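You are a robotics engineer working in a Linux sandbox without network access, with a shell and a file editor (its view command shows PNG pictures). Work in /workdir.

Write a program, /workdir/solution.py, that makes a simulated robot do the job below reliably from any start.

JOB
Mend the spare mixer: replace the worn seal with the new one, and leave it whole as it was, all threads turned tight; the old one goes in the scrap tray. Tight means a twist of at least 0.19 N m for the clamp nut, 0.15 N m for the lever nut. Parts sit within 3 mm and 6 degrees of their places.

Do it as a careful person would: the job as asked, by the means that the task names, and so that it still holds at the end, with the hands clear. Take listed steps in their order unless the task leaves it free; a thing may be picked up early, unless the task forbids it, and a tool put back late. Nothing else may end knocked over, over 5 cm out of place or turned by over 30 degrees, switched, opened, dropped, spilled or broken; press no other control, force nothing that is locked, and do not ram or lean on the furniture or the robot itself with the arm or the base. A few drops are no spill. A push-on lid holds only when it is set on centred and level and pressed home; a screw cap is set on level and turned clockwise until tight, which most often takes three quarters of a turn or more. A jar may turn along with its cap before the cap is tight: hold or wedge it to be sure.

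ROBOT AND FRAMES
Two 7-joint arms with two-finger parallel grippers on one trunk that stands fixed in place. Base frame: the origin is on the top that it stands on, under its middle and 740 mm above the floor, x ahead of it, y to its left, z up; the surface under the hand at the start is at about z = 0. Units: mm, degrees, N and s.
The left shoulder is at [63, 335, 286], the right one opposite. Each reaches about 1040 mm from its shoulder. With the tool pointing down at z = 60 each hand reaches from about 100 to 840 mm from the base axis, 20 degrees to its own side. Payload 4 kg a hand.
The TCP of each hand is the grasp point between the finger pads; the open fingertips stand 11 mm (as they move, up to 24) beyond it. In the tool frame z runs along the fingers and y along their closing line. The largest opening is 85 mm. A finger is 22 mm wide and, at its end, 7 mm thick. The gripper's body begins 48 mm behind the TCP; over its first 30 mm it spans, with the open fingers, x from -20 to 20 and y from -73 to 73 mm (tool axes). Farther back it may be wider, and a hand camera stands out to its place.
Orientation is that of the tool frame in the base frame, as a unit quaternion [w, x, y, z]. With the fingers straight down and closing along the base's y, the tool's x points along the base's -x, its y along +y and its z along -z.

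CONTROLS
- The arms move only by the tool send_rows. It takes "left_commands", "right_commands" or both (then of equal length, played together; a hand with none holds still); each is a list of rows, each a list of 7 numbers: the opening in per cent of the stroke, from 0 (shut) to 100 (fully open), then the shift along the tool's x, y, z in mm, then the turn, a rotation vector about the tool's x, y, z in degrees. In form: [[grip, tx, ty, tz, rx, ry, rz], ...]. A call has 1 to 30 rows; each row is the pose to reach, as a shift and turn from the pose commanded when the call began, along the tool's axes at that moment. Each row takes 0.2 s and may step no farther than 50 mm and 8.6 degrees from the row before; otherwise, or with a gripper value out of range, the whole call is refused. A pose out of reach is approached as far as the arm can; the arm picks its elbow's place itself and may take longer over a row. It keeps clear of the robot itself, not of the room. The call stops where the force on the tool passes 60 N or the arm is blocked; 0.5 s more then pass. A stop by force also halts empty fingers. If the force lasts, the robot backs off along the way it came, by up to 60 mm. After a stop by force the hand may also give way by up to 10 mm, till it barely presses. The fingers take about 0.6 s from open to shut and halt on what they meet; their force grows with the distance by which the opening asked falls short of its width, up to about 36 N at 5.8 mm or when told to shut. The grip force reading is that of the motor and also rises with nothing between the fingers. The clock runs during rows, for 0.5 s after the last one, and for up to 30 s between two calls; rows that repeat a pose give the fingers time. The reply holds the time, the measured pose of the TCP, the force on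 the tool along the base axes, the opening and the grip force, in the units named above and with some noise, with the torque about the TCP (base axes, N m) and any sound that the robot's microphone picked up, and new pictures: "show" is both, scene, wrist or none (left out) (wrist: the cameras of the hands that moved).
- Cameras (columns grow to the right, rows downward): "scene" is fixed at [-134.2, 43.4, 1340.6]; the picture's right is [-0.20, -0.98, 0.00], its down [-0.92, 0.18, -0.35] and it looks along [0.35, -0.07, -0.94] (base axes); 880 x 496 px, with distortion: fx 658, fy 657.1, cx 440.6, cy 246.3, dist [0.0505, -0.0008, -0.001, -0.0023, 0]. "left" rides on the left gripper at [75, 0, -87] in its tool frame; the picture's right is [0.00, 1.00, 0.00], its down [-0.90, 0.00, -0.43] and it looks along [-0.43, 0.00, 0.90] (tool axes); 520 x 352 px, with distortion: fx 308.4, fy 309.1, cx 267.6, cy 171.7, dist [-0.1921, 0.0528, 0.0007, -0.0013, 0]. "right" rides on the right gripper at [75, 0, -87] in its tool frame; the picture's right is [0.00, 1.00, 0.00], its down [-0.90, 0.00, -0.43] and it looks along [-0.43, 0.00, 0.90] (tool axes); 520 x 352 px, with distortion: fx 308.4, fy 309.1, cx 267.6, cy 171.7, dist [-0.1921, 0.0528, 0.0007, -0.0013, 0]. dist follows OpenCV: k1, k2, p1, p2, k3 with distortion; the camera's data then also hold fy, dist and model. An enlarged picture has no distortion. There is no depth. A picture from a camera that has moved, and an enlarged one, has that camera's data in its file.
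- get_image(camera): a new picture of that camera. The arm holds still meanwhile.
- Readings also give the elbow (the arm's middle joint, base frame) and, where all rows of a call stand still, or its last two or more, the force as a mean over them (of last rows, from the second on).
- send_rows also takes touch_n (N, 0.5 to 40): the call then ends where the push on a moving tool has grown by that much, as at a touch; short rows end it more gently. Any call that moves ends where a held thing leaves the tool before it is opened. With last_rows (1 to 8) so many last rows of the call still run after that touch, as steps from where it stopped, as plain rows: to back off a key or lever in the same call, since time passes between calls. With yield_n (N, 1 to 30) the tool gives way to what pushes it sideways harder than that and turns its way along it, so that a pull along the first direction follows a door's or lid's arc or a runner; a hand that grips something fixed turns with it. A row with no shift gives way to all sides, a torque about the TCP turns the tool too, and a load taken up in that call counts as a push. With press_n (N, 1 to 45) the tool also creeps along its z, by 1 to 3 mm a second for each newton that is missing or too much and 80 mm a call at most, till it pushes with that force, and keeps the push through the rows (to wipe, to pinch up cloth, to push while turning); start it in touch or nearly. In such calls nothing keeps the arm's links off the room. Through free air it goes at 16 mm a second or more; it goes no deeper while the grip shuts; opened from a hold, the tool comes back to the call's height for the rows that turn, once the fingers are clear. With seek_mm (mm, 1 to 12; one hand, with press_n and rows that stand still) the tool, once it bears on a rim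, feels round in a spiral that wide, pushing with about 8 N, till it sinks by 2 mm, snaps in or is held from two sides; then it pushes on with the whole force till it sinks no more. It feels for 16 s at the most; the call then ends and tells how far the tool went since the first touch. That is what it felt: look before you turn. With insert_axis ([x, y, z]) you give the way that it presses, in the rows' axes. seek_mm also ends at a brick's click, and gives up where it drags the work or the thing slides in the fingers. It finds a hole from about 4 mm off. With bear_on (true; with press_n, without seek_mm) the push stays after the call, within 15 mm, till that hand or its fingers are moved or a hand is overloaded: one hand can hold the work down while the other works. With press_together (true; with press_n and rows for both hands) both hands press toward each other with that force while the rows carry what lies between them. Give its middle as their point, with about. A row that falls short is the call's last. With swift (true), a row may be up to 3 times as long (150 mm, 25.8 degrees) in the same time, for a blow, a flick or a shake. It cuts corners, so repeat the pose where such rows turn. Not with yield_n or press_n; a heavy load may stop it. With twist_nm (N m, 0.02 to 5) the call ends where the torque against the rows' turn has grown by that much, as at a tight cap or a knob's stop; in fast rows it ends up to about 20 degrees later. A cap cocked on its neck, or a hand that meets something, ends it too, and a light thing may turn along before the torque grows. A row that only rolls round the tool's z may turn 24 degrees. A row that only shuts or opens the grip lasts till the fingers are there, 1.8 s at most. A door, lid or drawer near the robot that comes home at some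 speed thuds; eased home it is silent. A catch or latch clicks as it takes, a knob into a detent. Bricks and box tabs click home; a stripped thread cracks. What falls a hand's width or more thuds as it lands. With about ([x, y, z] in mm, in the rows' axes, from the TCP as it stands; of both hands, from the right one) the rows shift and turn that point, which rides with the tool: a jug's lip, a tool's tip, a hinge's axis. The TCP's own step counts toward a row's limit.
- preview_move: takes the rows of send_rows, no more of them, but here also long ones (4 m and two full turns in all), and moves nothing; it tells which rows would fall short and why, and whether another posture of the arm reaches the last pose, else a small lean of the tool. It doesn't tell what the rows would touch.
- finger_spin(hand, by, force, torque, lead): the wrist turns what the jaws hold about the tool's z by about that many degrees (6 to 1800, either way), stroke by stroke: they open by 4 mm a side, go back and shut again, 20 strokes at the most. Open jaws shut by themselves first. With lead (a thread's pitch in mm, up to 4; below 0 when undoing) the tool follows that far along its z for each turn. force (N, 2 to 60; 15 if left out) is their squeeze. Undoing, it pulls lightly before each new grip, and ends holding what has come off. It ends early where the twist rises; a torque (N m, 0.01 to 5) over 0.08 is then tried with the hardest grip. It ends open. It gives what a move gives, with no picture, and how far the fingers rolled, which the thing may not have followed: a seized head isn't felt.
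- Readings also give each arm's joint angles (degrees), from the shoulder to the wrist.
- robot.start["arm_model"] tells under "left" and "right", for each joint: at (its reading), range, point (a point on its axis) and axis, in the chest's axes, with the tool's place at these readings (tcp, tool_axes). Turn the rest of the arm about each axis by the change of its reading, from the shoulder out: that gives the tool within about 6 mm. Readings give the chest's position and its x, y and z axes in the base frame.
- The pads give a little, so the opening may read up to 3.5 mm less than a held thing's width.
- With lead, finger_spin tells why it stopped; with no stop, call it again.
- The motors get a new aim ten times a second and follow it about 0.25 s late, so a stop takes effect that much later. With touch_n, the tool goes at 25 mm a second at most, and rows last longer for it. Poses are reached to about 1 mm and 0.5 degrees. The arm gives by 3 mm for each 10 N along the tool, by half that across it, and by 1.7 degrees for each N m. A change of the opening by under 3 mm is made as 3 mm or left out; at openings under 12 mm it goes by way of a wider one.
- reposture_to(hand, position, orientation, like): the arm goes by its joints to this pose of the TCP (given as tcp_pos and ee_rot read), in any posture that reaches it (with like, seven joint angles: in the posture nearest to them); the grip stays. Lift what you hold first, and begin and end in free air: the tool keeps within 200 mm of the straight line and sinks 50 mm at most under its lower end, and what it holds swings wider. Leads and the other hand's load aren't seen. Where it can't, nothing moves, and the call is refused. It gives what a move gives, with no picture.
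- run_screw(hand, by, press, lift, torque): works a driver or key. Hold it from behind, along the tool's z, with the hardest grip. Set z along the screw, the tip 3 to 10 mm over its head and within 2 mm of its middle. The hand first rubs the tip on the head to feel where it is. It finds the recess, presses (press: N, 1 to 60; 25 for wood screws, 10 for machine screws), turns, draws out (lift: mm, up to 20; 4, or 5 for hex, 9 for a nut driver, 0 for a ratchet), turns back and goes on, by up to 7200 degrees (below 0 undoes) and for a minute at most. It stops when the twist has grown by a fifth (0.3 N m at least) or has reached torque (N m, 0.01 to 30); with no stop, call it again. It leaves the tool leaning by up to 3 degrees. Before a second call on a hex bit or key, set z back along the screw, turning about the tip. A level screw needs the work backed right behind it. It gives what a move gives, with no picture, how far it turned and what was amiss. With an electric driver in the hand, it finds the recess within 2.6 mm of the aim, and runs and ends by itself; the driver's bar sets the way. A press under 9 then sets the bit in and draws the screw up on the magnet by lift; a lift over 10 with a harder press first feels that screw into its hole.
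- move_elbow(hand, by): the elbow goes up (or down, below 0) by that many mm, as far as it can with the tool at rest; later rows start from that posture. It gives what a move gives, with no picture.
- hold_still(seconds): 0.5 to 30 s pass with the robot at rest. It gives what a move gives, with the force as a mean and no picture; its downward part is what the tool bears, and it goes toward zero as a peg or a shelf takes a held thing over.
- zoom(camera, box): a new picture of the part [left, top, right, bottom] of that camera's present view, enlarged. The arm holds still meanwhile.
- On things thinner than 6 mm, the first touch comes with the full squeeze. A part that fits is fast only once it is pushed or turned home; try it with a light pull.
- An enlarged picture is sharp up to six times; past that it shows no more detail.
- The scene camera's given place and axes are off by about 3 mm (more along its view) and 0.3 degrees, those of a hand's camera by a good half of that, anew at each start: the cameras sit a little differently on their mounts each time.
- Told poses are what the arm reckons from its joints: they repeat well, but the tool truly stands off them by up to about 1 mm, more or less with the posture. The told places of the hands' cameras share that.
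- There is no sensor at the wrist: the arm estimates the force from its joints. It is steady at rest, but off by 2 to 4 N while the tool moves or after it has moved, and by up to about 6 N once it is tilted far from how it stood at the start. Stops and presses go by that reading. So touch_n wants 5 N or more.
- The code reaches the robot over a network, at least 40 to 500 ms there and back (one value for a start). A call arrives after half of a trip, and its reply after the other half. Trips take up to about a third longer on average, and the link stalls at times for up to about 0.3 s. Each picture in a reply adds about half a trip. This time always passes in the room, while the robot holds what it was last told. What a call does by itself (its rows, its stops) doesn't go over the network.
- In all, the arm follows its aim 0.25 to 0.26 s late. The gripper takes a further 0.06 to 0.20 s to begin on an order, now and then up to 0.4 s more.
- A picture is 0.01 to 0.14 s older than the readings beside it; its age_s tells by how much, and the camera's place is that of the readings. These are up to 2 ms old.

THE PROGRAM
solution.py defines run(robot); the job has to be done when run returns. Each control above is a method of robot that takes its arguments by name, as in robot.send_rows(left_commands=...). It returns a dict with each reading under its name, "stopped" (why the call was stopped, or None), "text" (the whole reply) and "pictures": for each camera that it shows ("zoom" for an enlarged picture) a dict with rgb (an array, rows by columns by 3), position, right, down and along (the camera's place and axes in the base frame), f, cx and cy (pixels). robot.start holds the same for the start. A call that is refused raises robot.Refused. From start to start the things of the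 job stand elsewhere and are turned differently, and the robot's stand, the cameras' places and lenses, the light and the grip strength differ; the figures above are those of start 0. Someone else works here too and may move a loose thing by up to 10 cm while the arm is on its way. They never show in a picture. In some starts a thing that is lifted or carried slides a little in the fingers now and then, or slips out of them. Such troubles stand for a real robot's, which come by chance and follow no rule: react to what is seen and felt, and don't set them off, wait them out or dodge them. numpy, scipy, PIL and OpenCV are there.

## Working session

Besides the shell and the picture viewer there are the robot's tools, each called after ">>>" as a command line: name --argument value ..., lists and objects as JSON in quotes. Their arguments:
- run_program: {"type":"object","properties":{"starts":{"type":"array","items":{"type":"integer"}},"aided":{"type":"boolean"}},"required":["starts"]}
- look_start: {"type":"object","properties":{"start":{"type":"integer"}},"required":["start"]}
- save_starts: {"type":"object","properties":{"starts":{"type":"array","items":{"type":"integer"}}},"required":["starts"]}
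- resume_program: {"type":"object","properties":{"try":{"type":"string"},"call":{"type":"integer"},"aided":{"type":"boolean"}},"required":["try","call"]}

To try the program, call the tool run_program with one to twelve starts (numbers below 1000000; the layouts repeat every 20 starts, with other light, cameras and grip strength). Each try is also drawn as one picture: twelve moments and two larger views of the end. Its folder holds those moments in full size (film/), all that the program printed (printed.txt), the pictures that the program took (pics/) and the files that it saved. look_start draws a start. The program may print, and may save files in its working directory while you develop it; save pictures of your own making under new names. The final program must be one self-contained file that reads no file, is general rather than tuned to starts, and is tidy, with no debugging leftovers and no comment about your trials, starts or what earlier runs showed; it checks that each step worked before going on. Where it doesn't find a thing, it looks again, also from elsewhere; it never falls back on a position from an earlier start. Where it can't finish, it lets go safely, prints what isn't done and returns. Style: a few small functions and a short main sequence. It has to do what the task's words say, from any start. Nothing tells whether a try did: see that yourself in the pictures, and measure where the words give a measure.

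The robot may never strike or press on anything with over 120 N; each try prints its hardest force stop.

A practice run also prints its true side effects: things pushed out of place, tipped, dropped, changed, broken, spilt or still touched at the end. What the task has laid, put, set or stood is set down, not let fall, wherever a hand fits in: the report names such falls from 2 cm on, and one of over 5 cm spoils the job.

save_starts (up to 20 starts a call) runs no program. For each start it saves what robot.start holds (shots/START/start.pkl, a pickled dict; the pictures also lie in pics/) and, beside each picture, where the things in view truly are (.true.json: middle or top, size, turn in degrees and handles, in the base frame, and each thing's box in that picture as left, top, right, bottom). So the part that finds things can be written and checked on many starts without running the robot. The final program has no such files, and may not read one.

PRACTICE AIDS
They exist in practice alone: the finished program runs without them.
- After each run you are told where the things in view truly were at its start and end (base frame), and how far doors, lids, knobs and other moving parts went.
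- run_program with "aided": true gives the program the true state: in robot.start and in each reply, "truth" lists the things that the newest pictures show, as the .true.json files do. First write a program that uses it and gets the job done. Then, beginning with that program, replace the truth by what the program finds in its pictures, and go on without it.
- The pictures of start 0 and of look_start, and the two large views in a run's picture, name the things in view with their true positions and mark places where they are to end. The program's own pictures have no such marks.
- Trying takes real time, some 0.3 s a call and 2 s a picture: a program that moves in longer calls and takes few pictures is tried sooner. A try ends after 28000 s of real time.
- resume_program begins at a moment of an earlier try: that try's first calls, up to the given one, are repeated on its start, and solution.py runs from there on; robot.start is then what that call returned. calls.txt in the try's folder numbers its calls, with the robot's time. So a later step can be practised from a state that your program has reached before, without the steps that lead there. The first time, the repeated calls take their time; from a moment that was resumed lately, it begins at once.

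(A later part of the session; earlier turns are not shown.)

```bash
cd /workdir; sed -n 830,1260p core.py
```

```text
        arm = self.arm
        arm.let_go()
        if not arm.width:
            arm.to(width=arm.reading("opening") + 14).run()

    def reach_down(self, part, pose, heading):
        """Lowers the open fingers round a part, along its axis."""
        arm, axis = self.arm, axes_of(pose)[:, 2]
        above, grip = pose[:3] + (part.height + 30) * axis, pose[:3] + part.grip * axis
        arm.to(above, heading=heading, width=part.width + 14).run()
        arm.lean(*np.degrees(np.arcsin([-axis @ unit(heading + 90), axis @ unit(heading)])))
        arm.to(above, above[2]).run()
        self.sink(part, grip, grip[2])

    def sink(self, part, xy, height):
        """Feels its way down to a height with the open hand. Notes it where the fingers meet something."""
        arm = self.arm
        if arm.lower(xy, height) > height + 3:
            finger = (part.width / 2 + 10) * unit(arm.heading + 90)
            self.clutter += [(x, y, 12, z) for x, y, z in (arm.place + finger, arm.place - finger)]
            raise Trouble(f"the fingers do not get down round the {part.name}")

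    def take_off(self, part):
        """Takes a part off the mixer."""
        arm = self.arm
        self.travel(self.axis)
        yaw = self.inspect(part)[3]
        heading = arm.easy(self.axis) - stroke(part) / 2
        if part.flats:
            heading += wrap(yaw + 180 - heading, part.flats)
        self.reach_down(part, self.seat(part), heading)
        if part.pitch:
            self.unscrew(part)
        self.stack.pop()
        self.close_on(part, arm.place[2] - part.grip if part.pitch else part.seat, yaw + arm.heading - heading)
        arm.to(z=arm.place[2] + 20, pace=4).run()

    def unscrew(self, part):
        """Undoes a nut stroke by stroke, till a light pull lifts it."""
        arm, start, z = self.arm, self.arm.heading, part.seat + part.grip
        free = part in self.fallen
        for count in range(1, 20):
            if free and self.lifts():  # a nut that only rests on its thread may jam when it is turned
                return
            z = min(z + part.pitch * stroke(part) / 360, part.rest + part.grip)
            free |= arm.to(width=0).to(self.axis, z, start + stroke(part)).run(twist_nm=0.9)
            free |= count * stroke(part) > 360 * part.turns + 60
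            if free and self.lifts():
                return
            arm.to(self.axis, z, width=part.width + 14).to(heading=start).run()
        raise Trouble(f"the {part.name} does not come off")

    def lifts(self):
        """Grips what is between the fingers and tells whether it follows a light pull."""
        arm = self.arm
        if arm.width:
            arm.to(width=0).run()
        return not arm.to(z=arm.place[2] + 8, pace=4).run(touch_n=11)

    def best_way(self, part, pose, *without):
        """The heading from which to grip a loose part, and the room that the hand then has."""
        easy, axis, obstacles = self.arm.easy(pose), axes_of(pose)[:, 2], self.obstacles(part, *without)
        ways = easy + wrap(pose[3] + 180 + np.arange(0, 360, part.flats or 15) - easy)
        room = np.array([gaps(hand_round(part), pose[None, :3], way, obstacles)[0] for way in ways])
        slant = np.array([abs(axis @ unit(way + 90)) for way in ways])  # of the line between the fingers
        best = np.argmax(worth(room) - abs(ways - easy) / 15 - 80 * slant)
        return ways[best], room[best]

    def make_room(self, part):
        """Parks elsewhere the loose part that keeps the fingers from another, if there is one."""
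        pose = self.loose[part]
        for other, place in list(self.loose.items()):
            if (other in UPPER and other is not part and self.best_way(other, place)[1] > -3
                    and self.best_way(part, pose)[1] < min(-3, self.best_way(part, pose, other)[1] - 3)):
                self.move(other, self.park)
                self.loose[part] = pose

    def pick(self, part):
        """Picks a loose part up, from the side that leaves the fingers most room."""
        self.make_room(part)
        self.use(self.arm_for(self.loose[part]))
        arm, pose = self.arm, self.locate(part)
        heading, room = self.best_way(part, pose)
        self.travel(pose, heading)
        hover = pose[2] + max(part.height + 40, part.grip + 30)
        arm.to(pose, hover if room > 5 else max(hover, TALLEST + 35), width=part.width + 14).run()
        if room <= 5:
            self.sink(part, pose, hover)
        rise = 0 if pose[2] in (0, TRAY_FLOOR, STAND_TOP) else 5
        score, pose = self.close_up(part, pose).find(part, pose, [8, 8, rise, 10, 0, 0])[0]
        if score < 0.35:
            raise Trouble(f"the {part.name} is no longer there")
        self.reach_down(part, pose, heading)
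        self.close_on(part, *pose[2:4])
        del self.loose[part]
        arm.to(z=pose[2] + 30, pace=10).unlean()

    def set_down(self, part, place, heading):
        """Carries the held part to a place on the table or in the tray and sets it down by touch."""
        arm = self.arm
        self.travel(place, heading)
        arm.to(place, TALLEST + 10).run()
        seen = part.fallen or self.measure_hold(part)
        if part.slant:
            arm.lean(0, -part.slant * unit(self.held_yaw)[0])
        arm.to(place, TALLEST + 8, heading).run()
        if arm.lower(place, place[2] - 8) > place[2] + 10 and seen:
            self.clutter.append((*place[:2], part.width / 2, arm.place[2]))
            raise Trouble(f"something is in the way of the {part.name}")
        pose = np.array([*arm.place[:2], place[2], arm.heading + self.held_yaw, 0, 0])
        self.release()
        if not seen:
            raise Trouble(f"the {part.name} was not seen in the fingers")
        self.loose[part] = pose

    def park(self, part):
        """Sets the held part on bare table, in easy reach and with room to work on it."""
        arm, obstacles, choices = self.arm, self.obstacles(), []
        ahead, aside = (self.bare[:, :2] - self.axis).T
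        outside = (cdist(self.bare, [self.loose[TRAY][:3]])[:, 0] > 70) & (self.bare[:, 0] > 150)
        places = self.bare[outside & (aside > 60) & (ahead < np.where(aside > 300, 220, 100))]
        reach = cdist(places[:, :2], [arm.shoulder[:2]])[:, 0]
        discs = SWEEP if part.fallen else hand_round(part) + [(-d, 0, radius, 0) for d, radius in footprint(part)]
        for heading in range(-160, 161, 10):
            twist = heading - bearing((places - arm.shoulder).T)
            able = (abs(twist) < 100) & (arm.can_swing(places, heading) if part.fallen else abs(reach - 475) < 145)
            if part.fallen:  # a swing aslant of the arm, with its long half away from the elbow, keeps the wrist bent
                twist = 2.5 * (arm.sign * twist - 60)
            gap = gaps(discs, places[able], heading, obstacles)
            merit = worth(gap) - abs(twist[able]) / 10 - cdist(places[able, :2], [self.axis])[:, 0] / 25
            merit += np.minimum(reach[able], 360) / 4
            choices += [(value, place, heading) for value, place in zip(merit[gap > -30], places[able][gap > -30])]
        if not choices:
            raise Trouble(f"there is no room for the {part.name}")
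        self.set_down(part, *max(choices, key=lambda choice: choice[0])[1:])

    def scrap(self, part):
        """Lays the held part in the tray and makes sure that it lies there."""
        tray = self.locate(TRAY)
        easy = self.arm.easy(tray)
        self.set_down(part, np.array([*tray[:2], TRAY_FLOOR]), easy + wrap(tray[3] + 90 - easy, 180))
        if apart(self.locate(TRAY), self.locate(part)) > 22:
            raise Trouble(f"the {part.name} is not in the tray")

    def put_on(self, part):
        """Sets the held part onto the mixer, by sight and then by touch, and makes it fast."""
        arm, base, easy = self.arm, self.base, self.arm.easy(self.axis)
        heading = easy + stroke(part) / 2
        if not part.pitch:  # the way round that it was, or else, where that looks the same, half a turn on
            twist = wrap(self.spout - self.held_yaw - easy)
            heading += twist if abs(twist) < 125 or part is LEVER else wrap(twist, 180)
        self.travel(self.axis - (part.width / 2 + 25) * unit(heading)[:2], heading)
        if not self.measure_hold(part):
            raise Trouble(f"the {part.name} is not seen in the fingers")
        arm.to(z=self.top + 15).run()
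        score, aim = self.close_up(base, self.seat(base)).find(base, self.seat(base), [5, 5, 0, 30, 0, 0])[0]
        aim = aim if score > 0.35 else self.axis
        arm.to(aim, self.top + 12, heading, pace=10).run()
        if not self.slide_on(part, aim):
            if part is CARTRIDGE and part in self.fallen:  # its stem tells its turn only to a quarter
                self.held_yaw += 90
            raise Trouble(f"the {part.name} does not go on")
        self.stack.append(part)
        self.screw_on(part) if part.pitch else self.release()
        if part is COVER:
            self.press_home(part)
        if self.inspect(part)[2] > part.seat + 3.5 and part.pitch:
            raise Trouble(f"the {part.name} stands too high")

    def slide_on(self, part, aim):
        """Lowers the held part onto the mixer, feeling round where it catches. Tells whether it is on."""
        arm = self.arm
        arm.snapped = False
        for reach, twist in ((5, 5), (7, -10), (7, 5)):
            arm.lower(aim, part.rest - 8, 8)
            if self.is_down(part):
                return True
            arm.seek(reach)
            if self.is_down(part):
                return True
            arm.to(z=arm.place[2] + 4).to(aim, heading=arm.heading + twist * (part is CARTRIDGE)).run()
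        return False

    def is_down(self, part):
        if self.arm.place[2] > part.rest + 2:
            self.measure_hold(part)
        return self.arm.place[2] < part.rest + 2.5 + 3 * (part in (COVER, LEVER))

    def press_home(self, part):
        """Presses a part into its snap with the fingertips."""
        arm, width = self.arm, 0.55 * part.width
        z = part.seat + part.height + fingertips(width)
        arm.rise(z + 10).to(self.axis).to(width=width).run()
        for force in (30, 42):
            if not arm.snapped:
                arm.to(self.axis, z + 6).run()
                arm.to(z=z - 25, pace=2).run(touch_n=force)
        if not arm.snapped:
            raise Trouble(f"the {part.name} does not snap home")

    def screw_on(self, part):
        """Runs a nut down stroke by stroke and turns it tight."""
        arm, start = self.arm, self.arm.heading
        z = part.rest
        for count in range(int(np.ceil((part.turns + 0.5) * 360 / stroke(part)))):
            if count:
                self.release()
                arm.unlean().to(self.axis, z + part.grip, start).run()
                self.close_on(part, z, 0)
            z = max(part.seat, z - part.pitch * stroke(part) / 360)
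            if arm.to(None, z - 0.5, start - stroke(part), roll=15).run(twist_nm=0.5):
                break
        arm.let_go()
        for _ in range(4):
            arm.reply = self.robot.finger_spin(hand=arm.side, by=180 * part.turns, force=60,
                                               lead=part.pitch, torque=part.tight)
            arm.width = arm.reading("opening")
            arm.believe(*arm.measured(), arm.heading)
            if "torque asked" in (arm.reply["stopped"] or ""):
                return
        raise Trouble(f"the {part.name} does not get tight")

    def centre_lever(self):
        """Brings the lever back over the spout between the fingers, where tightening its nut has dragged it aside."""
        arm, pose = self.arm, self.seat(LEVER) + [*(70 * unit(self.spout)), 0, 0, 0]
        for leeway in (1, 1.5, 2, 3):
            if abs(wrap(self.inspect(LEVER)[3] - self.spout)) < leeway:
                return
            self.reach_down(HANDLE, pose, arm.easy(pose) + wrap(self.spout - arm.easy(pose), 180))
            arm.to(width=HANDLE.width).run()
            arm.to(width=HANDLE.width + 14).run()
        raise Trouble("the lever does not stay over the spout")

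    # -------- after a fall

    def recover(self, part):
        """Finds a part that has gone astray and stands it upright, with room to grip it."""
        self.fallen.append(part)
        shape, pose = self.search(part, self.arm.place, on_mixer=apart(self.arm.place, self.axis) < 100)
        if pose is None:
            return self.stack.append(part)
        for _ in range(6):
            shape, pose = max(grips(shape, pose), key=lambda grip: min(3, self.best_way(*grip)[1]))
            if shape is part:
                return self.loose.update({part: pose})
            place = self.topple(shape, pose) if shape in LEVER_ON_SIDE else self.erect(shape, pose)
            shape, pose = self.search(part, place)
        raise Trouble(f"the {part.name} was not stood upright")

    def search(self, part, place, on_mixer=False):
        """The shape and pose of the first sure sighting of a part, or else of the best. In its seat, it has no pose."""
        best = self.sight_on_mixer(part) if on_mixer else (0, None, None)
        for place in filter(self.within_reach, self.hideouts(place)) if best[0] < 0.62 else ():
            with suppress(Trouble):
                best = max(best, self.sight_on_table(part, place), key=lambda sighting: sighting[0])
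            if best[0] > 0.62:
                break
        if best[0] < 0.48:
            raise Lost(f"the {part.name} is nowhere to be seen")
        return best[1:]

    def hideouts(self, place):
        """Where a part may be: near a given place, wherever the table has changed, or on another thing."""
        yield place * [1, 1, 0]
        known = self.footprints(TRAY) + [(*self.axis, 30, 185), (*self.stand[:2], 18, 25)]
        known += [(*(self.axis + d * unit(self.spout)[:2]), 12, 180) for d in (35, 50, 65, 80)]
        for lookout in LOOKOUTS:
            self.use(self.left)
            places = changes(self.views[lookout], self.overlook(lookout), known)
            for place in list(filter(self.within_reach, places))[:3]:
                yield place
                known.append((*place[:2], 20, 12))
        yield from (pose[:3] for pose in (self.stand, *self.loose.values()))

    def within_reach(self, place):
        ahead, aside = place[:2] - self.axis
        near, far = sorted(apart(place, arm.shoulder) for arm in (self.left, self.right))
        return (ahead < (340 if aside > 150 else 180) and aside < 650 and place[0] > 60
                and 150 < near < 720 and (near > 245 or far < 720))

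    def from_two_sides(self, part, point, half):
        """Two views of a point, from high enough to pass the missing part wherever it is."""
        views = []
        for swing in (-60, 60):
            self.travel(point, self.arm.easy(point) + swing, over=part.height)
            views.append(self.arm.look(point, half))
        return Stereo(views)

    def sight_on_table(self, part, place):
        """The best (score, shape, pose) for a part near a place, whichever way up: on the table, or else on a thing."""
        self.use(self.arm_for(place))
        reach, best = 65 if part is LEVER else 45, (0, None, None)
        view = self.from_two_sides(part, place + 15 * UP, reach + 45)
        others = self.footprints(TRAY) + [(*self.axis, 30, np.inf)]
        for z, rise, fallen in ((4, 2.9, FALLEN[part]), (18, 12, FALLEN[part]), (54, 24, [])):
            for shape in (part, *fallen) if best[0] < 0.62 else ():
                for score, pose in view.find(shape, [*place[:2], z, 0, 0, 0], [reach, reach, rise, 180, 3, 3]):
                    score -= 0.09 * bool(shape.slant)  # so thin a shape also fits along any straight edge
                    if score > best[0] and all(apart(pose, xy) > 15 or pose[2] > top - 11 for *xy, _, top in others):
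                        best = (score, shape, self.settled(pose))
        if best[1] is part:
            score, leaning = view.find(part, best[2], [12, 12, 12, 20, 40, 40], tries=8)[0]
            if score > best[0] + 0.08:
                return score, part, self.settled(leaning)
        return best

    def settled(self, pose):
        """Sets a pose that hardly leans level, and onto the table or the tray's floor where it is near that."""
        if abs(pose[4:]).max() > 5:
            return pose
        floor = TRAY_FLOOR if apart(pose, self.loose[TRAY]) < 55 else 0
        return np.array([*pose[:2], floor if pose[2] < floor + 7 else pose[2], pose[3], 0, 0])

    def sight_on_mixer(self, part):
        """The best (score, shape, pose) for a part that has dropped onto the mixer, into its seat or askew."""
        low, high = part.seat - 1, self.stack[-1].seat + self.stack[-1].height + 10
        view = self.from_two_sides(part, np.array([*self.axis, (low + high + part.height) / 2]), 30 + 0.6 * part.height)
        fit, seated = view.find(part, [*self.axis, part.rest, self.spout, 0, 0], [2, 2, 2, 180, 3, 3])[0]
        score, askew = view.find(part, [*self.axis, (low + high) / 2, 0, 0, 0],
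                                 [25, 25, (high - low) / 2, 180, 35, 35], tries=12)[0]
        if fit > score - 0.03 and (part is not LEVER or abs(wrap(seated[3] - self.spout)) < 20):
            askew = None
        return max(fit, score) - 0.08, part, askew  # the mixer's own rims fit a round part fairly well

    def erect(self, shape, pose):
        """Carries a fallen part into the open and turns it a step nearer to upright. Gives its new place."""
        self.loose[shape] = pose
        self.pick(shape)
        self.park(shape)
        place = self.loose.pop(shape)[:3]
        if shape.pivot:
            self.tip(shape, place, LEANS if abs(self.held_yaw) > 90 else LEANS[::-1])
        return place

    def topple(self, shape, pose):
        """Pushes a part that lies on its side over onto its foot. Gives its new place."""
        self.use(self.arm_for(pose))
        arm, way, easy = self.arm, unit(pose[3]), self.arm.easy(pose)
        start, end = (pose[:3] + distance * way for distance in (18 + shape.height / 4, 2 - shape.height / 4))
        self.travel(start, easy + wrap(pose[3] + 90 - easy, 180))
        arm.to(start, max(TALLEST, shape.height) + 35, width=0).run()
        arm.lower(None, pose[2] + 0.75 * shape.height + fingertips(0))
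        arm.to(end, pace=5).run(touch_n=10)
        return pose[:3] - 30 * way

    def tip(self, shape, place, leans):
        """Leans the open hand round a fallen part, grips it and swings it through a quarter turn."""
        arm, (before, after) = self.arm, shape.pivot
        arm.offset = (before - shape.grip) * UP
        arm.lean(0, leans[0]).to(place, before + 1, width=shape.width + 14).run()
        self.close_on(shape, before, 0)
        arm.to(z=65, pace=10).lean(0, leans[1]).to().to(z=after + 7, pace=10).run()
        arm.lower(place, after - 5, 12)
        self.release()

    # -------- the steps

    def move(self, part, deliver):
        """Takes a part from wherever it is and delivers it. After a mishap it begins anew."""
        for _ in range(6):
            try:
                if self.arm.holding:
                    self.park(part)
                if part not in self.stack and part not in self.loose:
                    self.recover(part)
                self.take_off(part) if part in self.stack else self.pick(part)
                return deliver(part)
            except (Trouble, self.robot.Refused) as trouble:
                print(f"{part.name}: {trouble}")
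                self.back_off(part)
        raise Trouble(f"the {part.name} could not be handled")

    def back_off(self, part):
        """Goes straight up, with the part if that is in the fingers and free."""
        arm = self.arm
        arm.halt()
        self.loose = {thing: pose for thing, pose in self.loose.items() if not thing.fallen}
        if part in self.stack or not arm.holding:
            self.release()
        with suppress(Trouble):
            arm.to(z=arm.place[2] + 20, pace=4).rise(self.top + 60).run()

    def withdraw(self):
        """Sets down whatever is still in the fingers, and takes the hand clear."""
        arm = self.arm
        arm.halt()
        with suppress(Trouble, self.robot.Refused):
            if arm.holding:
                self.travel(self.loose[TRAY])
                arm.lower(None, -5)
        with suppress(Trouble, self.robot.Refused):
            self.release()
            arm.rise(320).run()


def run(robot):
    job = Job(robot)
    steps = [(part, job.park) for part in UPPER] + [(WORN_SEAL, job.scrap)]
    steps += [(part, job.put_on) for part in [NEW_SEAL, *UPPER[::-1]]]
    try:
        job.survey()
        while steps:
            job.move(*steps[0])
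            del steps[0]
        job.centre_lever()
    except (Trouble, Lost, robot.Refused) as trouble:
        print(f"Given up: {trouble}.")
        print("Not done:", *(f"{deliver.__name__} {part.name}," for part, deliver in steps), "centre lever")
    job.withdraw()
```

```bash
cd /workdir; cp core.py dev/core_040.py; cat dev/say.sh; cat dev/x_drop.py; cat dev/hook.py | head -120; N=60 dev/say.sh 040 | cut -c1-170 | head -260
```

```text
#!/bin/sh
# say.sh RUN : one line per mishap, with the step
cd /workdir; for d in runs/$1*; do echo "## $d"; awk '/^== move/{sub(/ t=.*/,"");step=substr($0,9)} /^== (erect|tip|topple)/{print "   " NR ": " substr($0,4,30)} /^SAY|FAILED|Error/{m=substr($0,1,105); if(m!=last){print NR ": [" step "] " m}; last=m}' $d/log.txt | sed 's/SAY [a-z ]*: //' | head -${N:-26}; done

_CHANCE = {'lever nut': .4, 'lever': .6, 'cover': .45, 'clamp nut': .45, 'thrust ring': .7, 'cartridge': .55, 'worn seal': .7, 'new seal': .8}; _LIMIT = 2100
_move = Job.move; _close_on = Job.close_on
def _move2(self, part, deliver):
    if _S.get('depth'): return _move(self, part, deliver)
    rng = _S.setdefault('rng', np.random.default_rng(int(self.views[LOOKOUTS[0]].rgb.sum()) if self.views else 0))
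    if _S.get('lost') and deliver.__name__ == 'put_on':
        if part not in self.loose or part is NEW_SEAL: return
        def juggle(part): self.travel(self.axis); self.park(part)
        deliver = juggle
    _S.pop('drop', None); _S['plan'] = int(rng.integers(3, 24)) if rng.random() < _CHANCE[part.name] * _SCALE else None
    try: return _move(self, part, deliver)
    except (Trouble, Lost) as e:
        if part in self.stack: raise
        _S['lost'] = True; _log('SAY LOST', e); _S.pop('drop', None); self.loose.pop(part, None)
        if self.arm.holding: self.withdraw()
def _close_on2(self, *a):
    _close_on(self, *a)
    if _S.get('plan') is not None: _S['drop'] = _S.pop('plan'); _log('  PLAN drop after', _S['drop'])
Job.move = _move2; Job.close_on = _close_on2; _SCALE = 1


# ================================================================ dev hook
import zlib as _zl, base64 as _b64, os as _os, pickle as _pk, time as _time, traceback as _tb, sys as _sys
np.set_printoptions(precision=1, suppress=True, linewidth=220)
_LIMIT = 1500; _LOG = open('log.txt', 'a'); _TR = {}; _S = dict(n=0, t=0, pic=None, seen=set(), job=None)
_NAMES = {'lever': 'mixer lever', 'cover': 'chrome cover', 'cartridge': 'mixer cartridge', 'mixer': 'lever nut'}
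def _dump(rec, tag=''):
    _os.makedirs('rec', exist_ok=True); _pk.dump(rec, open(f"rec/{tag}{rec['n']:03d}.pkl", 'wb'))
def _log(*a): print(*a, file=_LOG, flush=True)
def _who():
    f = _sys._getframe(2)
    while f and not isinstance(f.f_locals.get('self'), Job): f = f.f_back
    return f.f_code.co_name if f else '?'
def print(*a, **k):
    import builtins
    if k or a[0].startswith(('Given', 'FAILED')): builtins.print(*a, **k)
    if not k: _log('SAY', *a)
def _true(name):
    t = _TR.get(_NAMES.get(name, name))
    if not t: return None
    c = np.array(t['centre'], float); yaw = t['yaw'] + 270
    if name == 'lever': c[:2] -= 33.5 * unit(yaw)[:2]
    return np.array([c[0], c[1], c[2] - t['size'][2] / 2, yaw, t['tilt']])
def _inject(name, k):
    """_S['drop'] = number of held, free rows still to go before the fingers let go"""
    job = _S['job']
    if name != 'send_rows' or _S.get('drop') is None or not job.arm.holding or len(k) > 2: return False
    if _sys._getframe(4).f_code.co_name in ('close_on', 'unscrew', 'screw_on', 'release', 'tip'): return False
    key = f'{job.arm.side}_commands'; rows = k[key]
    if _S['drop'] >= len(rows): _S['drop'] -= len(rows); return False
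    i = _S.pop('drop'); w = (job.arm.reading('opening') + 5) / 0.85
    k[key] = rows[:i] + [[w] + row[1:] for row in rows[i:i + 2]]
    return True
class _Robot:
    def __init__(s, r): s.r = r; s.start = r.start; s.Refused = r.Refused; s.note(r.start)
    def note(s, r):
        for t in r.get('truth') or []:
            if 'centre' in t: _TR[t['name']] = t
    def __getattr__(s, name):
        def call(**k):
            if _S['t'] > _LIMIT and not _S.get('over'): _S['over'] = True; raise TimeoutError('over the dev time limit')
            fake = _inject(name, k)
            r = getattr(s.r, name)(**k)
            if fake: r = dict(r, stopped='INJECTED: the held thing left the tool')
            _S['n'] += 1; s.note(r); _S['t'] = r.get('time_s', _S['t'])
            h = k.get('hand') or k.get('camera') or ('left' if 'left_commands' in k else 'right')
            extra = [l for l in r['text'].split('\n') if not l.startswith(('left_', 'right_', 'chest', 'time_s', 'stopped in', 'stops so', 'camera', 'picture'))]
            extra = [l for l in extra if l.startswith('heard') or name == 'finger_spin' or 'seek_mm' in k or l[:40] not in _S['seen']]
            _S['seen'].update(l[:40] for l in extra)
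            if name in ('get_image', 'zoom'):
                _S['pic'] = dict(n=_S['n'], pic=list(r['pictures'].values())[0], truth=dict(_TR), finds=[], seen=[t['name'] for t in r.get('truth') or []])
                arm = _S['job'].arm; _S['pic'].update(hand=arm.measured(), mount=arm.measured()[1] @ arm.mount * (h != 'scene'), who=_who()); _dump(_S['pic'])
            elif name != 'preview_move':
                lim = {a: b for a, b in k.items() if a not in ('left_commands', 'right_commands', 'show', 'hand', 'position', 'orientation', 'like')}
                _log(f"[{_S['n']}] t={_S['t']} {_who()} {h[0]} {name if name != 'send_rows' else ''}{lim or ''} p={r[h + '_tcp_pos']} F={r[h + '_ft_force']} Mz={r[h + '_moment'][2]} w={r[h + '_opening']} gf={r[h + '_finger_force']} j={[int(v) for v in r[h + '_joint angles']]} {('STOP ' + r['stopped'][:90]) if r['stopped'] else ''}")
            for l in extra: _log('   >>', l[:300])
            return r
        return call
_find = View.find; _init = View.__init__
def _init2(self, *a): _init(self, *a); self.n = _S['n']
View.__init__ = _init2
def _shape(part): return next((k + 1 for p in FALLEN for k, q in enumerate(FALLEN[p]) if q is part), 0)
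def _find2(self, part, guess, reach, tries=3):
    t = _time.time(); fits = _find(self, part, guess, reach, tries); score, pose = fits[0]
    f = _sys._getframe(1)
    while f.f_code.co_name.startswith('<'): f = f.f_back
    who = f.f_code.co_name; rec = _S['pic']; arm = _S['job'].arm; world = pose.copy()
    if who == 'measure_hold':
        p, H = arm.measured(); world[:3] = p + H @ pose[:3]; world[3] += bearing(H[:, 0])
    tr = _true(part.name); err = ''
    if tr is not None: err = f"err={world[:3] - tr[:3]} {wrap(world[3] - tr[3], part.period) if part.period else 0:.1f} tilt={tr[4]}"
    _log(f"  FIND {rec['n']} {who} {part.name}{'/%d' % _shape(part) if part.fallen else ''} {[round(float(f[0]), 2) for f in fits[:3]]} {pose} {err} {_time.time() - t:.1f}s")
    k = dict(who=who, part=part.name, shape=_shape(part), guess=guess, reach=reach, tries=tries, fits=fits, true=tr, hand=arm.measured(), mount=arm.mount, side=arm.side)
    k.update(dict(views=[v.n for v in self.views]) if isinstance(self, Stereo) else dict(eye=self.eye, axes=self.axes))
    rec['finds'].append(k); _dump(rec)
    return fits
View.find = _find2
_changes = changes
def changes(before, after, known):
    out = _changes(before, after, known); t = _TR.get(_NAMES.get(_S['part'], _S['part']), {})
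    _log('  CHANGES', [(int(p[0]), int(p[1])) for p in out if _S['job'].within_reach(p)][:5], 'true', t.get('centre'), 'tilt', t.get('tilt'))
    _dump(dict(n=after.n, before=before.n, known=known, part=_S['part'], true=t), 'c')
    return out
def _parts(): return {p.name: p for p in globals().values() if isinstance(p, Part)}
def _pack(v):
    if isinstance(v, Part): return ('PART', v.name)
    if isinstance(v, Arm): return ('ARM', v.side)
    if isinstance(v, View): return ('VIEW', dict(rgb=v.rgb, lens=v.lens, axes=v.axes, eye=v.eye, n=v.n, slope=np.zeros(v.slope.shape, bool)))
    if isinstance(v, dict): return ('DICT', [(_pack(a), _pack(b)) for a, b in v.items()])
    if isinstance(v, list): return [_pack(x) for x in v]
    return v
def _unpack(v, job):
    if isinstance(v, tuple) and len(v) == 2 and isinstance(v[0], str):
        if v[0] == 'PART': return _parts()[v[1]]
        if v[0] == 'VIEW':
            view = View.__new__(View); vars(view).update(v[1]); return view
        if v[0] == 'ARM': return getattr(job, v[1])
        if v[0] == 'DICT': return {_unpack(a, job): _unpack(b, job) for a, b in v[1]}
    if isinstance(v, list): return [_unpack(x, job) for x in v]
    return v
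def _save(job, key):
    st = dict(key=key, n=_S['n'], t=_S['t'], truth=dict(_TR), job={k: _pack(v) for k, v in vars(job).items() if k not in ('robot', 'left', 'right')}, arms={})
    for a in (job.left, job.right):
        d = {k: _pack(v) for k, v in vars(a).items() if k not in ('robot', 'reply', 'picture')}
        d['reply'] = {k: v for k, v in a.reply.items() if k not in ('pictures', 'truth', 'arm_model')}
        d['picture'] = dict(a.picture, rgb=np.zeros(a.picture['rgb'].shape, np.uint8)); st['arms'][a.side] = d
    _os.makedirs('state', exist_ok=True); open(f"state/{_S['n']:03d} {key}.pkl", 'wb').write(_zl.compress(_pk.dumps(st)))
def _restore(job, st):
    _S['n'], _S['t'] = st['n'], st['t']; _TR.update(st['truth'])
    for k, v in st['job'].items(): setattr(job, k, _unpack(v, job))
    for side, d in st['arms'].items():
        for k, v in d.items(): setattr(getattr(job, side), k, v if k in ('reply', 'picture') else _unpack(v, job))
def _trace(name):
    f = getattr(Job, name)
    def g(self, *a, **k):
        _S['job'] = self; key = ' '.join([name, *(getattr(x, 'name', getattr(x, '__name__', '')) for x in a)]).strip(); top = not _S.get('depth')
        if top and _S.get('resume'):
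            if key != _S['resume']['key']: return
            _restore(self, _S.pop('resume'))
## runs/040_start340
67: [lever nut park] it slipped out of the fingers
117: [lever park] it slipped out of the fingers
   132: erect lever t=224.8 call=96
147: [lever park] the fingers do not get down round the lever
221: [lever park] SAY LOST the lever could not be handled
237: [cover park] it slipped out of the fingers
301: [clamp nut park] it slipped out of the fingers
354: [thrust ring park] it slipped out of the fingers
492: [cartridge park] it slipped out of the fingers
   515: erect cartridge t=859.7 call=3
   542: erect cartridge t=909.4 call=3
   561: tip cartridge t=948.6 call=388
613: [worn seal scrap] it slipped out of the fingers
664: [clamp nut park] the fingers do not get down round the worn seal
739: [cartridge juggle] it slipped out of the fingers
789: [thrust ring juggle] it slipped out of the fingers
846: [clamp nut juggle] it slipped out of the fingers
941: [lever nut juggle] SAY Given up: the lever is not seen on the mixer.
942: [lever nut juggle] SAY Not done: centre lever
## runs/040_start341
115: [cover park] it slipped out of the fingers
204: [thrust ring park] it slipped out of the fingers
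255: [cartridge park] it slipped out of the fingers
   284: erect cartridge t=537.2 call=2
   312: erect cartridge t=595.1 call=2
   337: erect cartridge t=646.7 call=2
   362: erect cartridge t=698.2 call=2
   425: erect cartridge t=880.8 call=3
   450: erect cartridge t=936.7 call=3
   475: erect cartridge t=989.9 call=3
   499: erect cartridge t=1043.1 call=
   524: erect cartridge t=1095.8 call=
   548: erect cartridge t=1148.1 call=
   619: erect cartridge t=1362.9 call=
   658: erect cartridge t=1451.2 call=
   682: erect cartridge t=1500.2 call=
   706: erect cartridge t=1550.4 call=
   730: erect cartridge t=1600.0 call=
   754: erect cartridge t=1650.5 call=
   778: erect cartridge t=1700.0 call=
802: [cartridge park] the cartridge was not stood upright
   811: erect cartridge t=1767.7 call=
   835: erect cartridge t=1815.7 call=
   860: erect cartridge t=1866.2 call=
   884: erect cartridge t=1917.8 call=
   908: erect cartridge t=1968.3 call=
   932: erect cartridge t=2018.8 call=
960: [cartridge park] SAY LOST the cartridge could not be handled
976: [worn seal scrap] FAILED .array([*tray[:2], TRAY_FLOOR]), easy + wrap(tray[3] + 90 - easy, 180))
987: [worn seal scrap]     if _S['t'] > _LIMIT and not _S.get('over'): _S['over'] = True; raise TimeoutError('over the dev time 
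989: [worn seal scrap] TimeoutError: over the dev time limit
991: [worn seal scrap] SAY FAILED TimeoutError: over the dev time limit
## runs/040_start342
71: [lever nut park] it slipped out of the fingers
   99: erect lever nut t=198.8 call=7
   121: tip lever nut t=237.8 call=87
   136: erect lever nut t=268.8 call=9
   157: tip lever nut t=302.0 call=115
210: [lever park] it slipped out of the fingers
266: [cover park] it slipped out of the fingers
333: [clamp nut park] it slipped out of the fingers
   361: erect clamp nut t=674.4 call=2
   383: tip clamp nut t=718.7 call=266
388: [clamp nut park] the left arm did not get there: stopped in row 29 (left hand): the arm was blocked (hand o
394: [clamp nut park] the left arm did not get there: stopped in row 2 (left hand): the arm was blocked (hand on
399: [clamp nut park] the left arm did not get there: stopped in row 3 (left hand): the arm was blocked (hand on
404: [clamp nut park] the left arm did not get there: stopped in row 5 (left hand): the arm was blocked; the com
409: [clamp nut park] the left arm did not get there: stopped in row 4 (left hand): the arm was blocked; the com
412: [clamp nut park] SAY LOST the clamp nut could not be handled
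435: [thrust ring park] it slipped out of the fingers
528: [worn seal scrap] it slipped out of the fingers
575: [worn seal scrap] something is in the way of the worn seal
743: [worn seal scrap] SAY LOST the worn seal could not be handled
794: [thrust ring juggle] it slipped out of the fingers
843: [cover juggle] it slipped out of the fingers
937: [lever nut juggle] SAY Given up: the lever is not seen on the mixer.
938: [lever nut juggle] SAY Not done: centre lever
## runs/040_start343
70: [lever nut park] it slipped out of the fingers
120: [lever park] it slipped out of the fingers
   135: erect lever t=223.9 call=97
150: [lever park] the fingers do not get down round the lever
227: [lever park] SAY LOST the lever could not be handled
343: [worn seal scrap] it slipped out of the fingers
405: [cartridge juggle] it slipped out of the fingers
499: [cover juggle] the cover is no longer there
541: [cartridge park] it slipped out of the fingers
   563: erect cartridge t=901.8 call=4
   583: tip cartridge t=945.3 call=421
632: [cartridge park] the fingers do not get down round the lever nut
692: [cartridge park] SAY Given up: the lever is not seen on the mixer.
693: [cartridge park] SAY Not done: centre lever
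## runs/040_start345
114: [cover park] it slipped out of the fingers
181: [clamp nut park] it slipped out of the fingers
   256: erect clamp nut t=560.0 call=1
   308: erect clamp nut t=649.4 call=2
   329: tip clamp nut t=690.3 call=224
383: [thrust ring park] it slipped out of the fingers
462: [worn seal scrap] it slipped out of the fingers
528: [new seal put_on] it slipped out of the fingers
590: [cartridge put_on] it slipped out of the fingers
621: [cartridge put_on] the fingers do not get down round the cartridge
## runs/040_start347
174: [thrust ring park] it slipped out of the fingers
227: [cartridge park] it slipped out of the fingers
278: [worn seal scrap] it slipped out of the fingers
417: [cartridge put_on] the cartridge is not seen on the mixer
812: [cartridge put_on] FAILED          ~~~~~~~~~~~~~~~~~~~^^^^^^^^^^^^^
825: [cartridge put_on]     if _S['t'] > _LIMIT and not _S.get('over'): _S['over'] = True; raise TimeoutError('over the dev time 
827: [cartridge put_on] TimeoutError: over the dev time limit
829: [cartridge put_on] SAY FAILED TimeoutError: over the dev time limit
## runs/040_start348
72: [lever nut park] it slipped out of the fingers
94: [lever nut park] the lever nut is no longer there
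136: [lever park] it slipped out of the fingers
   377: erect lever t=800.1 call=181
477: [cover park] it slipped out of the fingers
562: [thrust ring park] it slipped out of the fingers
607: [cartridge park] it slipped out of the fingers
   637: erect cartridge t=1271.4 call=
   749: erect cartridge t=1620.5 call=
759: [cartridge park] the cartridge is no longer there
   768: erect cartridge t=1650.9 call=
   787: erect cartridge t=1680.5 call=
   806: erect cartridge t=1711.3 call=
818: [cartridge park] SAY LOST the cartridge could not be handled
897: [clamp nut juggle] it slipped out of the fingers
   930: erect clamp nut t=1870.2 call=
1033: [clamp nut juggle] FAILED          ~~~~~~~~~~~~~~~~~~~^^^^^^^^^^^^^
1046: [clamp nut juggle]     if _S['t'] > _LIMIT and not _S.get('over'): _S['over'] = True; raise TimeoutError('over the dev time 
1048: [clamp nut juggle] TimeoutError: over the dev time limit
1050: [clamp nut juggle] SAY FAILED TimeoutError: over the dev time limit
## runs/040_start349
70: [lever nut park] it slipped out of the fingers
154: [lever park] it slipped out of the fingers
   169: erect lever t=261.5 call=119
344: [worn seal scrap] it slipped out of the fingers
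426: [new seal put_on] it slipped out of the fingers
   500: erect new seal t=733.9 call=33
614: [thrust ring put_on] it slipped out of the fingers
671: [clamp nut put_on] it slipped out of the fingers
792: [lever put_on] it slipped out of the fingers
847: [lever nut put_on] it slipped out of the fingers
   873: erect lever nut t=1246.2 call=
   893: tip lever nut t=1280.4 call=60
   908: erect lever nut t=1307.3 call=
   929: tip lever nut t=1336.7 call=63
## runs/040_start350
95: [lever park] it slipped out of the fingers
199: [thrust ring park] it slipped out of the fingers
   211: erect thrust ring t=365.1 call
280: [cartridge park] it slipped out of the fingers
331: [worn seal scrap] it slipped out of the fingers
462: [thrust ring put_on] it slipped out of the fingers
537: [clamp nut put_on] it slipped out of the fingers
   622: erect clamp nut t=1000.5 call=
   644: tip clamp nut t=1040.3 call=43
   699: erect clamp nut t=1139.9 call=
   720: tip clamp nut t=1176.4 call=48
841: [lever put_on] it slipped out of the fingers
901: [lever nut put_on] it slipped out of the fingers
## runs/040_start352
70: [lever nut park] it slipped out of the fingers
120: [lever park] it slipped out of the fingers
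   159: erect lever t=282.8 call=109
230: [cover park] it slipped out of the fingers
313: [thrust ring park] it slipped out of the fingers
480: [cartridge put_on] it slipped out of the fingers
   512: erect cartridge t=860.9 call=3
   539: erect cartridge t=911.6 call=3
   558: tip cartridge t=952.4 call=388
616: [thrust ring put_on] it slipped out of the fingers
792: [lever nut put_on] it slipped out of the fingers
## runs/040_start355
114: [cover park] it slipped out of the fingers
201: [thrust ring park] it slipped out of the fingers
254: [cartridge park] it slipped out of the fingers
   277: erect cartridge t=509.9 call=2
   303: erect cartridge t=561.8 call=2
   324: tip cartridge t=603.7 call=236
373: [worn seal scrap] it slipped out of the fingers
441: [new seal put_on] it slipped out of the fingers
597: [cartridge put_on] the cartridge does not go on
662: [thrust ring put_on] it slipped out of the fingers
857: [thrust ring put_on] the thrust ring does not go on
1080: [thrust ring put_on] SAY LOST the thrust ring could not be handled
1156: [lever juggle] it slipped out of the fingers
1191: [lever juggle] FAILED et_down
1203: [lever juggle]     if _S['t'] > _LIMIT and not _S.get('over'): _S['over'] = True; raise TimeoutError('over the dev time 
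1205: [lever juggle] TimeoutError: over the dev time limit
1207: [lever juggle] SAY FAILED TimeoutError: over the dev time limit
## runs/040_start359
98: [lever park] it slipped out of the fingers
189: [clamp nut park] it slipped out of the fingers
   252: erect clamp nut t=495.6 call=1
267: [clamp nut park] the fingers do not get down round the clamp nut
   277: erect clamp nut t=528.8 call=1
   305: erect clamp nut t=575.3 call=2
   325: tip clamp nut t=610.7 call=221
377: [thrust ring park] it slipped out of the fingers
434: [cartridge park] it slipped out of the fingers
   473: erect cartridge t=882.8 call=3
   494: tip cartridge t=922.0 call=335
530: [cartridge park] something is in the way of the cartridge
581: [worn seal scrap] it slipped out of the fingers
641: [new seal put_on] it slipped out of the fingers
733: [thrust ring put_on] it slipped out of the fingers
882: [lever put_on] it slipped out of the fingers
```

```bash
cd /workdir; cat dev/ln.sh; dev/ln.sh 040_start340 112 222 | cut -c1-200
```

```text
#!/bin/sh
# ln.sh RUN FROM TO
cd /workdir; sed -n "$2,$3p" runs/$1/log.txt | grep -v ">> [0-9.]* times" | sed -e 's/ gf=[-0-9.]*//' -e 's/ Mz=[-0-9.]*//' -e 's/, /,/g' -e 's/   */ /g' -e 's/stopped in row/row/' -e "s/{'touch_n': \([0-9]*\)}/T\1/" -e 's/(.* hand): the force on the tool changed.*/touch/' -e 's/ t=[0-9.]*//' | if [ -z "$J" ]; then sed 's/ j=\[[^]]*\]//'; else cat; fi | cut -c1-${W:-180}
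 PLAN drop after 16
[89] take_off l p=[278.6,-121.9,192.1] F=[0.9,-1.0,-3.1] w=42.8 
== park lever call=89
[90] travel l p=[431.0,146.6,228.0] F=[-0.6,0.3,-0.7] w=47.9 STOP INJECTED: the held thing left the tool
 >> heard: thud
SAY lever: it slipped out of the fingers
== back_off lever call=90
[91] release l p=[430.8,146.4,228.1] F=[-0.5,0.1,-0.7] w=61.9 
[92] back_off l p=[430.5,146.1,235.8] F=[-1.1,-0.5,-0.7] w=61.9 
== recover lever call=92
== sight_on_table lever call=92
[93] travel l p=[429.8,145.7,231.3] F=[-0.6,-0.8,-0.3] w=84.7 
[95] travel l p=[430.3,145.8,230.9] F=[0.4,0.0,0.2] w=84.7 
 FIND 96 sight_on_table lever [0.68,0.6,0.6] [ 440.4 129.2 4.7 -177. 2.9 2.8] err=[-0. 0.4 -6.3] 0.0 tilt=13.0 13.4s
 FIND 96 sight_on_table lever/1 [0.41,0.41,0.4] [405.3 130.4 4.5 -31.6 2.8 1.5] err=[-35.1 1.7 -6.5] 145.4 tilt=13.0 17.8s
 FIND 96 sight_on_table lever/2 [0.43,0.43,0.43] [409.3 128.3 3. 167.2 2.9 3. ] err=[-31.2 -0.5 -8. ] -15.8 tilt=13.0 15.4s
 FIND 96 sight_on_table lever/3 [0.4,0.39,0.35] [393.4 96.2 2.5 -12.6 -0.4 -0.7] err=[-47.1 -32.6 -8.5] 164.4 tilt=13.0 8.9s
 FIND 96 sight_on_table lever/4 [0.53,0.53,0.51] [ 441.4 127.9 2.5 -171. -2.9 -0.2] err=[ 0.9 -0.8 -8.5] 6.0 tilt=13.0 23.1s
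 FIND 96 sight_on_table lever [0.76,0.76,0.76] [ 438.2 130.2 3.6 -176. 5.4 10.5] err=[-2.3 1.5 -7.4] 1.0 tilt=13.0 18.1s
== erect lever call=96
== pick lever call=96
[97] travel l p=[414.0,110.3,210.7] F=[-1.1,-0.4,-1.0] w=84.7 
 FIND 98 spot lever/0 [0.74,0.74,0.74] [ 388.9 126.8 12.3 -175.6 5.4 10.5] err=[-51.6 -1.9 1.3] 1.4 tilt=13.0 3.8s
 FIND 99 spot lever/0 [0.71,0.71,0.56] [ 389.1 127. 12.3 -176.2 5.4 10.5] err=[-51.3 -1.7 1.3] 0.8 tilt=13.0 0.7s
[100] travel l p=[389.4,127.0,211.0] F=[0.9,0.1,0.5] w=84.7 
[101] pick l p=[388.7,127.4,117.5] F=[-0.6,0.1,-0.5] w=33.3 
[102] sink l T7 p=[388.8,126.9,78.1] F=[0.3,0.2,-0.4] w=33.3 
 FIND 103 pick lever/0 [0.71,0.71,0.69] [ 387.9 125.4 11.5 -174.2 5.4 10.5] err=[-52.5 -3.3 0.5] 2.8 tilt=13.0 0.9s
[104] reach_down l p=[397.1,120.9,78.8] F=[-0.7,-0.4,0.4] w=33.3 
[105] reach_down l p=[397.3,119.9,60.4] F=[-0.5,-0.1,0.6] w=33.3 
[106] sink l T7 p=[394.9,121.8,51.5] F=[-1.3,1.2,1.5] w=33.3 STOP row 3 touch
[107] sink l T7 p=[395.0,121.1,51.0] F=[-1.4,1.5,2.7] w=33.3 STOP row 1 touch
SAY lever: the fingers do not get down round the lever
== back_off lever call=107
[108] back_off l p=[394.5,120.3,235.8] F=[0.5,-0.6,0.1] w=33.3 
== recover lever call=108
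== sight_on_table lever call=108
[109] travel l p=[394.6,120.4,230.0] F=[0.4,-0.4,0.2] w=84.7 
[111] travel l p=[394.8,119.8,230.8] F=[-0.2,-0.4,-2.0] w=84.7 
 FIND 112 sight_on_table lever [0.65,0.62,0.58] [ 441. 128.9 2.7 -178.4 1.8 2.8] err=[ 0.5 0.1 -8.3] -1.4 tilt=13.0 23.4s
 FIND 112 sight_on_table lever/1 [0.43,0.42,0.42] [403.5 126.9 4.2 -30. 2.7 2.9] err=[-36.9 -1.8 -6.8] 147.0 tilt=13.0 27.0s
 FIND 112 sight_on_table lever/2 [0.48,0.48,0.47] [407.2 117.3 1.2 168.1 2.6 3. ] err=[-33.3 -11.4 -9.8] -14.9 tilt=13.0 32.2s
 FIND 112 sight_on_table lever/3 [0.37,0.34,0.29] [387. 96.8 1.2 -13.6 -1.6 2.9] err=[-53.5 -32. -9.8] 163.4 tilt=13.0 25.0s
 FIND 112 sight_on_table lever/4 [0.54,0.47,0.46] [442.3 129.6 1.5 176.6 1.5 -1.6] err=[ 1.9 0.9 -9.5] -6.4 tilt=13.0 46.5s
 FIND 112 sight_on_table lever [0.74,0.74,0.73] [ 437.2 131.3 3.2 -176. 9.4 14.4] err=[-3.3 2.6 -7.8] 1.0 tilt=13.0 35.9s
== pick lever call=112
[113] travel l p=[463.9,116.9,211.5] F=[0.0,-0.2,-0.9] w=84.7 
 FIND 114 spot lever [0.64,0.6,0.59] [ 437.2 131.9 3.2 -175.3 9.4 14.4] err=[-3.3 3.2 -7.8] 1.7 tilt=13.0 6.7s
 FIND 115 spot lever [0.73,0.73,0.56] [ 435.8 131.6 3.2 -175.7 9.4 14.4] err=[-4.7 2.8 -7.8] 1.3 tilt=13.0 2.5s
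[116] travel l p=[435.4,131.2,210.7] F=[0.0,-0.8,0.3] w=84.7 
[117] pick l p=[435.9,131.5,118.0] F=[-0.4,-0.2,-0.2] w=56.1 
[118] sink l T7 p=[436.2,132.3,62.9] F=[-1.3,-0.1,0.1] w=56.1 
 FIND 119 pick lever [0.62,0.59,0.58] [ 436.8 130.2 4.6 -176.6 9.4 14.4] err=[-3.6 1.5 -6.4] 0.4 tilt=13.0 2.2s
[120] reach_down l p=[449.3,121.9,63.2] F=[-0.8,-0.2,-0.7] w=56.1 
[121] reach_down l p=[449.4,121.3,55.5] F=[-3.5,1.5,6.7] w=56.1 
[122] sink l T7 p=[449.7,121.0,54.3] F=[-0.7,0.6,-1.4] w=56.1 STOP row 2 touch
SAY lever: the fingers do not get down round the lever
== back_off lever call=122
[123] back_off l p=[450.1,120.8,236.2] F=[0.5,-1.1,-0.2] w=56.1 
== pick lever call=123
[124] travel l p=[462.6,117.7,210.3] F=[0.3,0.4,-0.1] w=84.7 
 FIND 125 spot lever [0.67,0.67,0.6] [ 437.5 131.6 3.2 -176.1 9.4 14.4] err=[-2.9 2.9 -7.8] 0.9 tilt=13.0 7.1s
 FIND 126 spot lever [0.69,0.69,0.68] [ 435.7 131.6 3.2 -175.9 9.4 14.4] err=[-4.7 2.9 -7.8] 1.1 tilt=13.0 1.8s
[127] travel l p=[435.2,130.8,211.0] F=[0.6,0.5,-1.2] w=84.7 
[128] pick l p=[435.5,132.8,117.9] F=[0.3,0.5,0.1] w=56.1 
[129] sink l T7 p=[435.9,131.7,63.3] F=[0.1,-0.3,0.4] w=56.1 
 FIND 130 pick lever [0.61,0.6,0.6] [ 431.9 130.2 -1.7 -176.9 9.4 14.4] err=[ -8.5 1.5 -12.7] 0.1 tilt=13.0 2.6s
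[131] reach_down l p=[444.5,122.9,63.8] F=[-0.9,0.0,0.0] w=56.1 
[132] reach_down l p=[444.2,122.1,48.2] F=[-4.8,1.2,5.3] w=56.1 
[133] sink l T7 p=[444.6,121.0,47.2] F=[-0.8,-0.4,0.4] w=56.1 STOP row 2 touch
SAY lever: the fingers do not get down round the lever
== back_off lever call=133
[134] back_off l p=[444.9,120.4,236.5] F=[-0.2,-0.6,-1.3] w=56.1 
== pick lever call=134
[135] travel l p=[462.9,117.0,210.1] F=[-0.4,0.8,0.1] w=84.7 
 FIND 136 spot lever [0.68,0.68,0.58] [ 437.2 131.8 3.2 -174.4 9.4 14.4] err=[-3.2 3.1 -7.8] 2.6 tilt=13.0 7.0s
 FIND 137 spot lever [0.69,0.69,0.69] [ 435.5 131.4 3.2 -175.7 9.4 14.4] err=[-5. 2.6 -7.8] 1.3 tilt=13.0 2.6s
[138] travel l p=[436.3,131.1,211.3] F=[-0.4,0.4,-0.8] w=84.7 
[139] pick l p=[435.2,131.6,117.3] F=[0.8,0.9,-0.1] w=56.1 
[140] sink l T7 p=[436.1,131.6,63.3] F=[1.0,-0.2,-1.0] w=56.1 
 FIND 141 pick lever [0.64,0.6,0.58] [ 436.9 130.3 4.3 -176.5 9.4 14.4] err=[-3.6 1.6 -6.7] 0.5 tilt=13.0 2.3s
[142] reach_down l p=[449.6,122.1,63.7] F=[0.9,-0.4,-1.0] w=56.1 
[143] reach_down l p=[449.2,122.4,54.5] F=[-4.1,0.8,4.0] w=56.1 
[144] sink l T7 p=[448.8,122.1,54.6] F=[-2.5,0.3,1.9] w=56.1 STOP row 2 touch
SAY lever: the fingers do not get down round the lever
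== back_off lever call=144
[145] back_off l p=[449.3,121.6,236.2] F=[-0.2,0.5,-0.9] w=56.1 
== pick lever call=145
[146] travel l p=[461.9,117.1,210.5] F=[-0.4,-1.4,-0.7] w=84.7 
 FIND 147 spot lever [0.65,0.64,0.56] [ 437.9 131.8 3.2 -176.3 9.4 14.4] err=[-2.6 3. -7.8] 0.7 tilt=13.0 6.1s
 FIND 148 spot lever [0.68,0.68,0.68] [ 435.7 131.7 3.2 -175.8 9.4 14.4] err=[-4.8 3. -7.8] 1.2 tilt=13.0 2.5s
[149] travel l p=[435.3,130.9,211.8] F=[0.3,-0.2,-0.8] w=84.7 
[150] pick l p=[434.9,132.5,117.0] F=[0.5,-0.5,-1.5] w=56.1 
[151] sink l T7 p=[436.0,131.9,63.3] F=[-0.6,-0.4,-0.2] w=56.1 
 FIND 152 pick lever [0.63,0.6,0.56] [ 436.9 130.4 4.5 -176.3 9.4 14.4] err=[-3.6 1.7 -6.5] 0.7 tilt=13.0 1.6s
[153] reach_down l p=[449.2,122.3,63.5] F=[0.1,0.7,-0.8] w=56.1 
[154] reach_down l p=[449.2,122.5,54.7] F=[-4.7,2.5,4.8] w=56.1 
[155] sink l T7 p=[449.0,122.0,53.4] F=[-0.4,0.1,0.7] w=56.1 STOP row 3 touch
SAY lever: the fingers do not get down round the lever
== back_off lever call=155
[156] back_off l p=[449.4,121.9,236.5] F=[0.9,0.6,-0.5] w=56.1 
SAY LOST the lever could not be handled
== move cover park call=156
```

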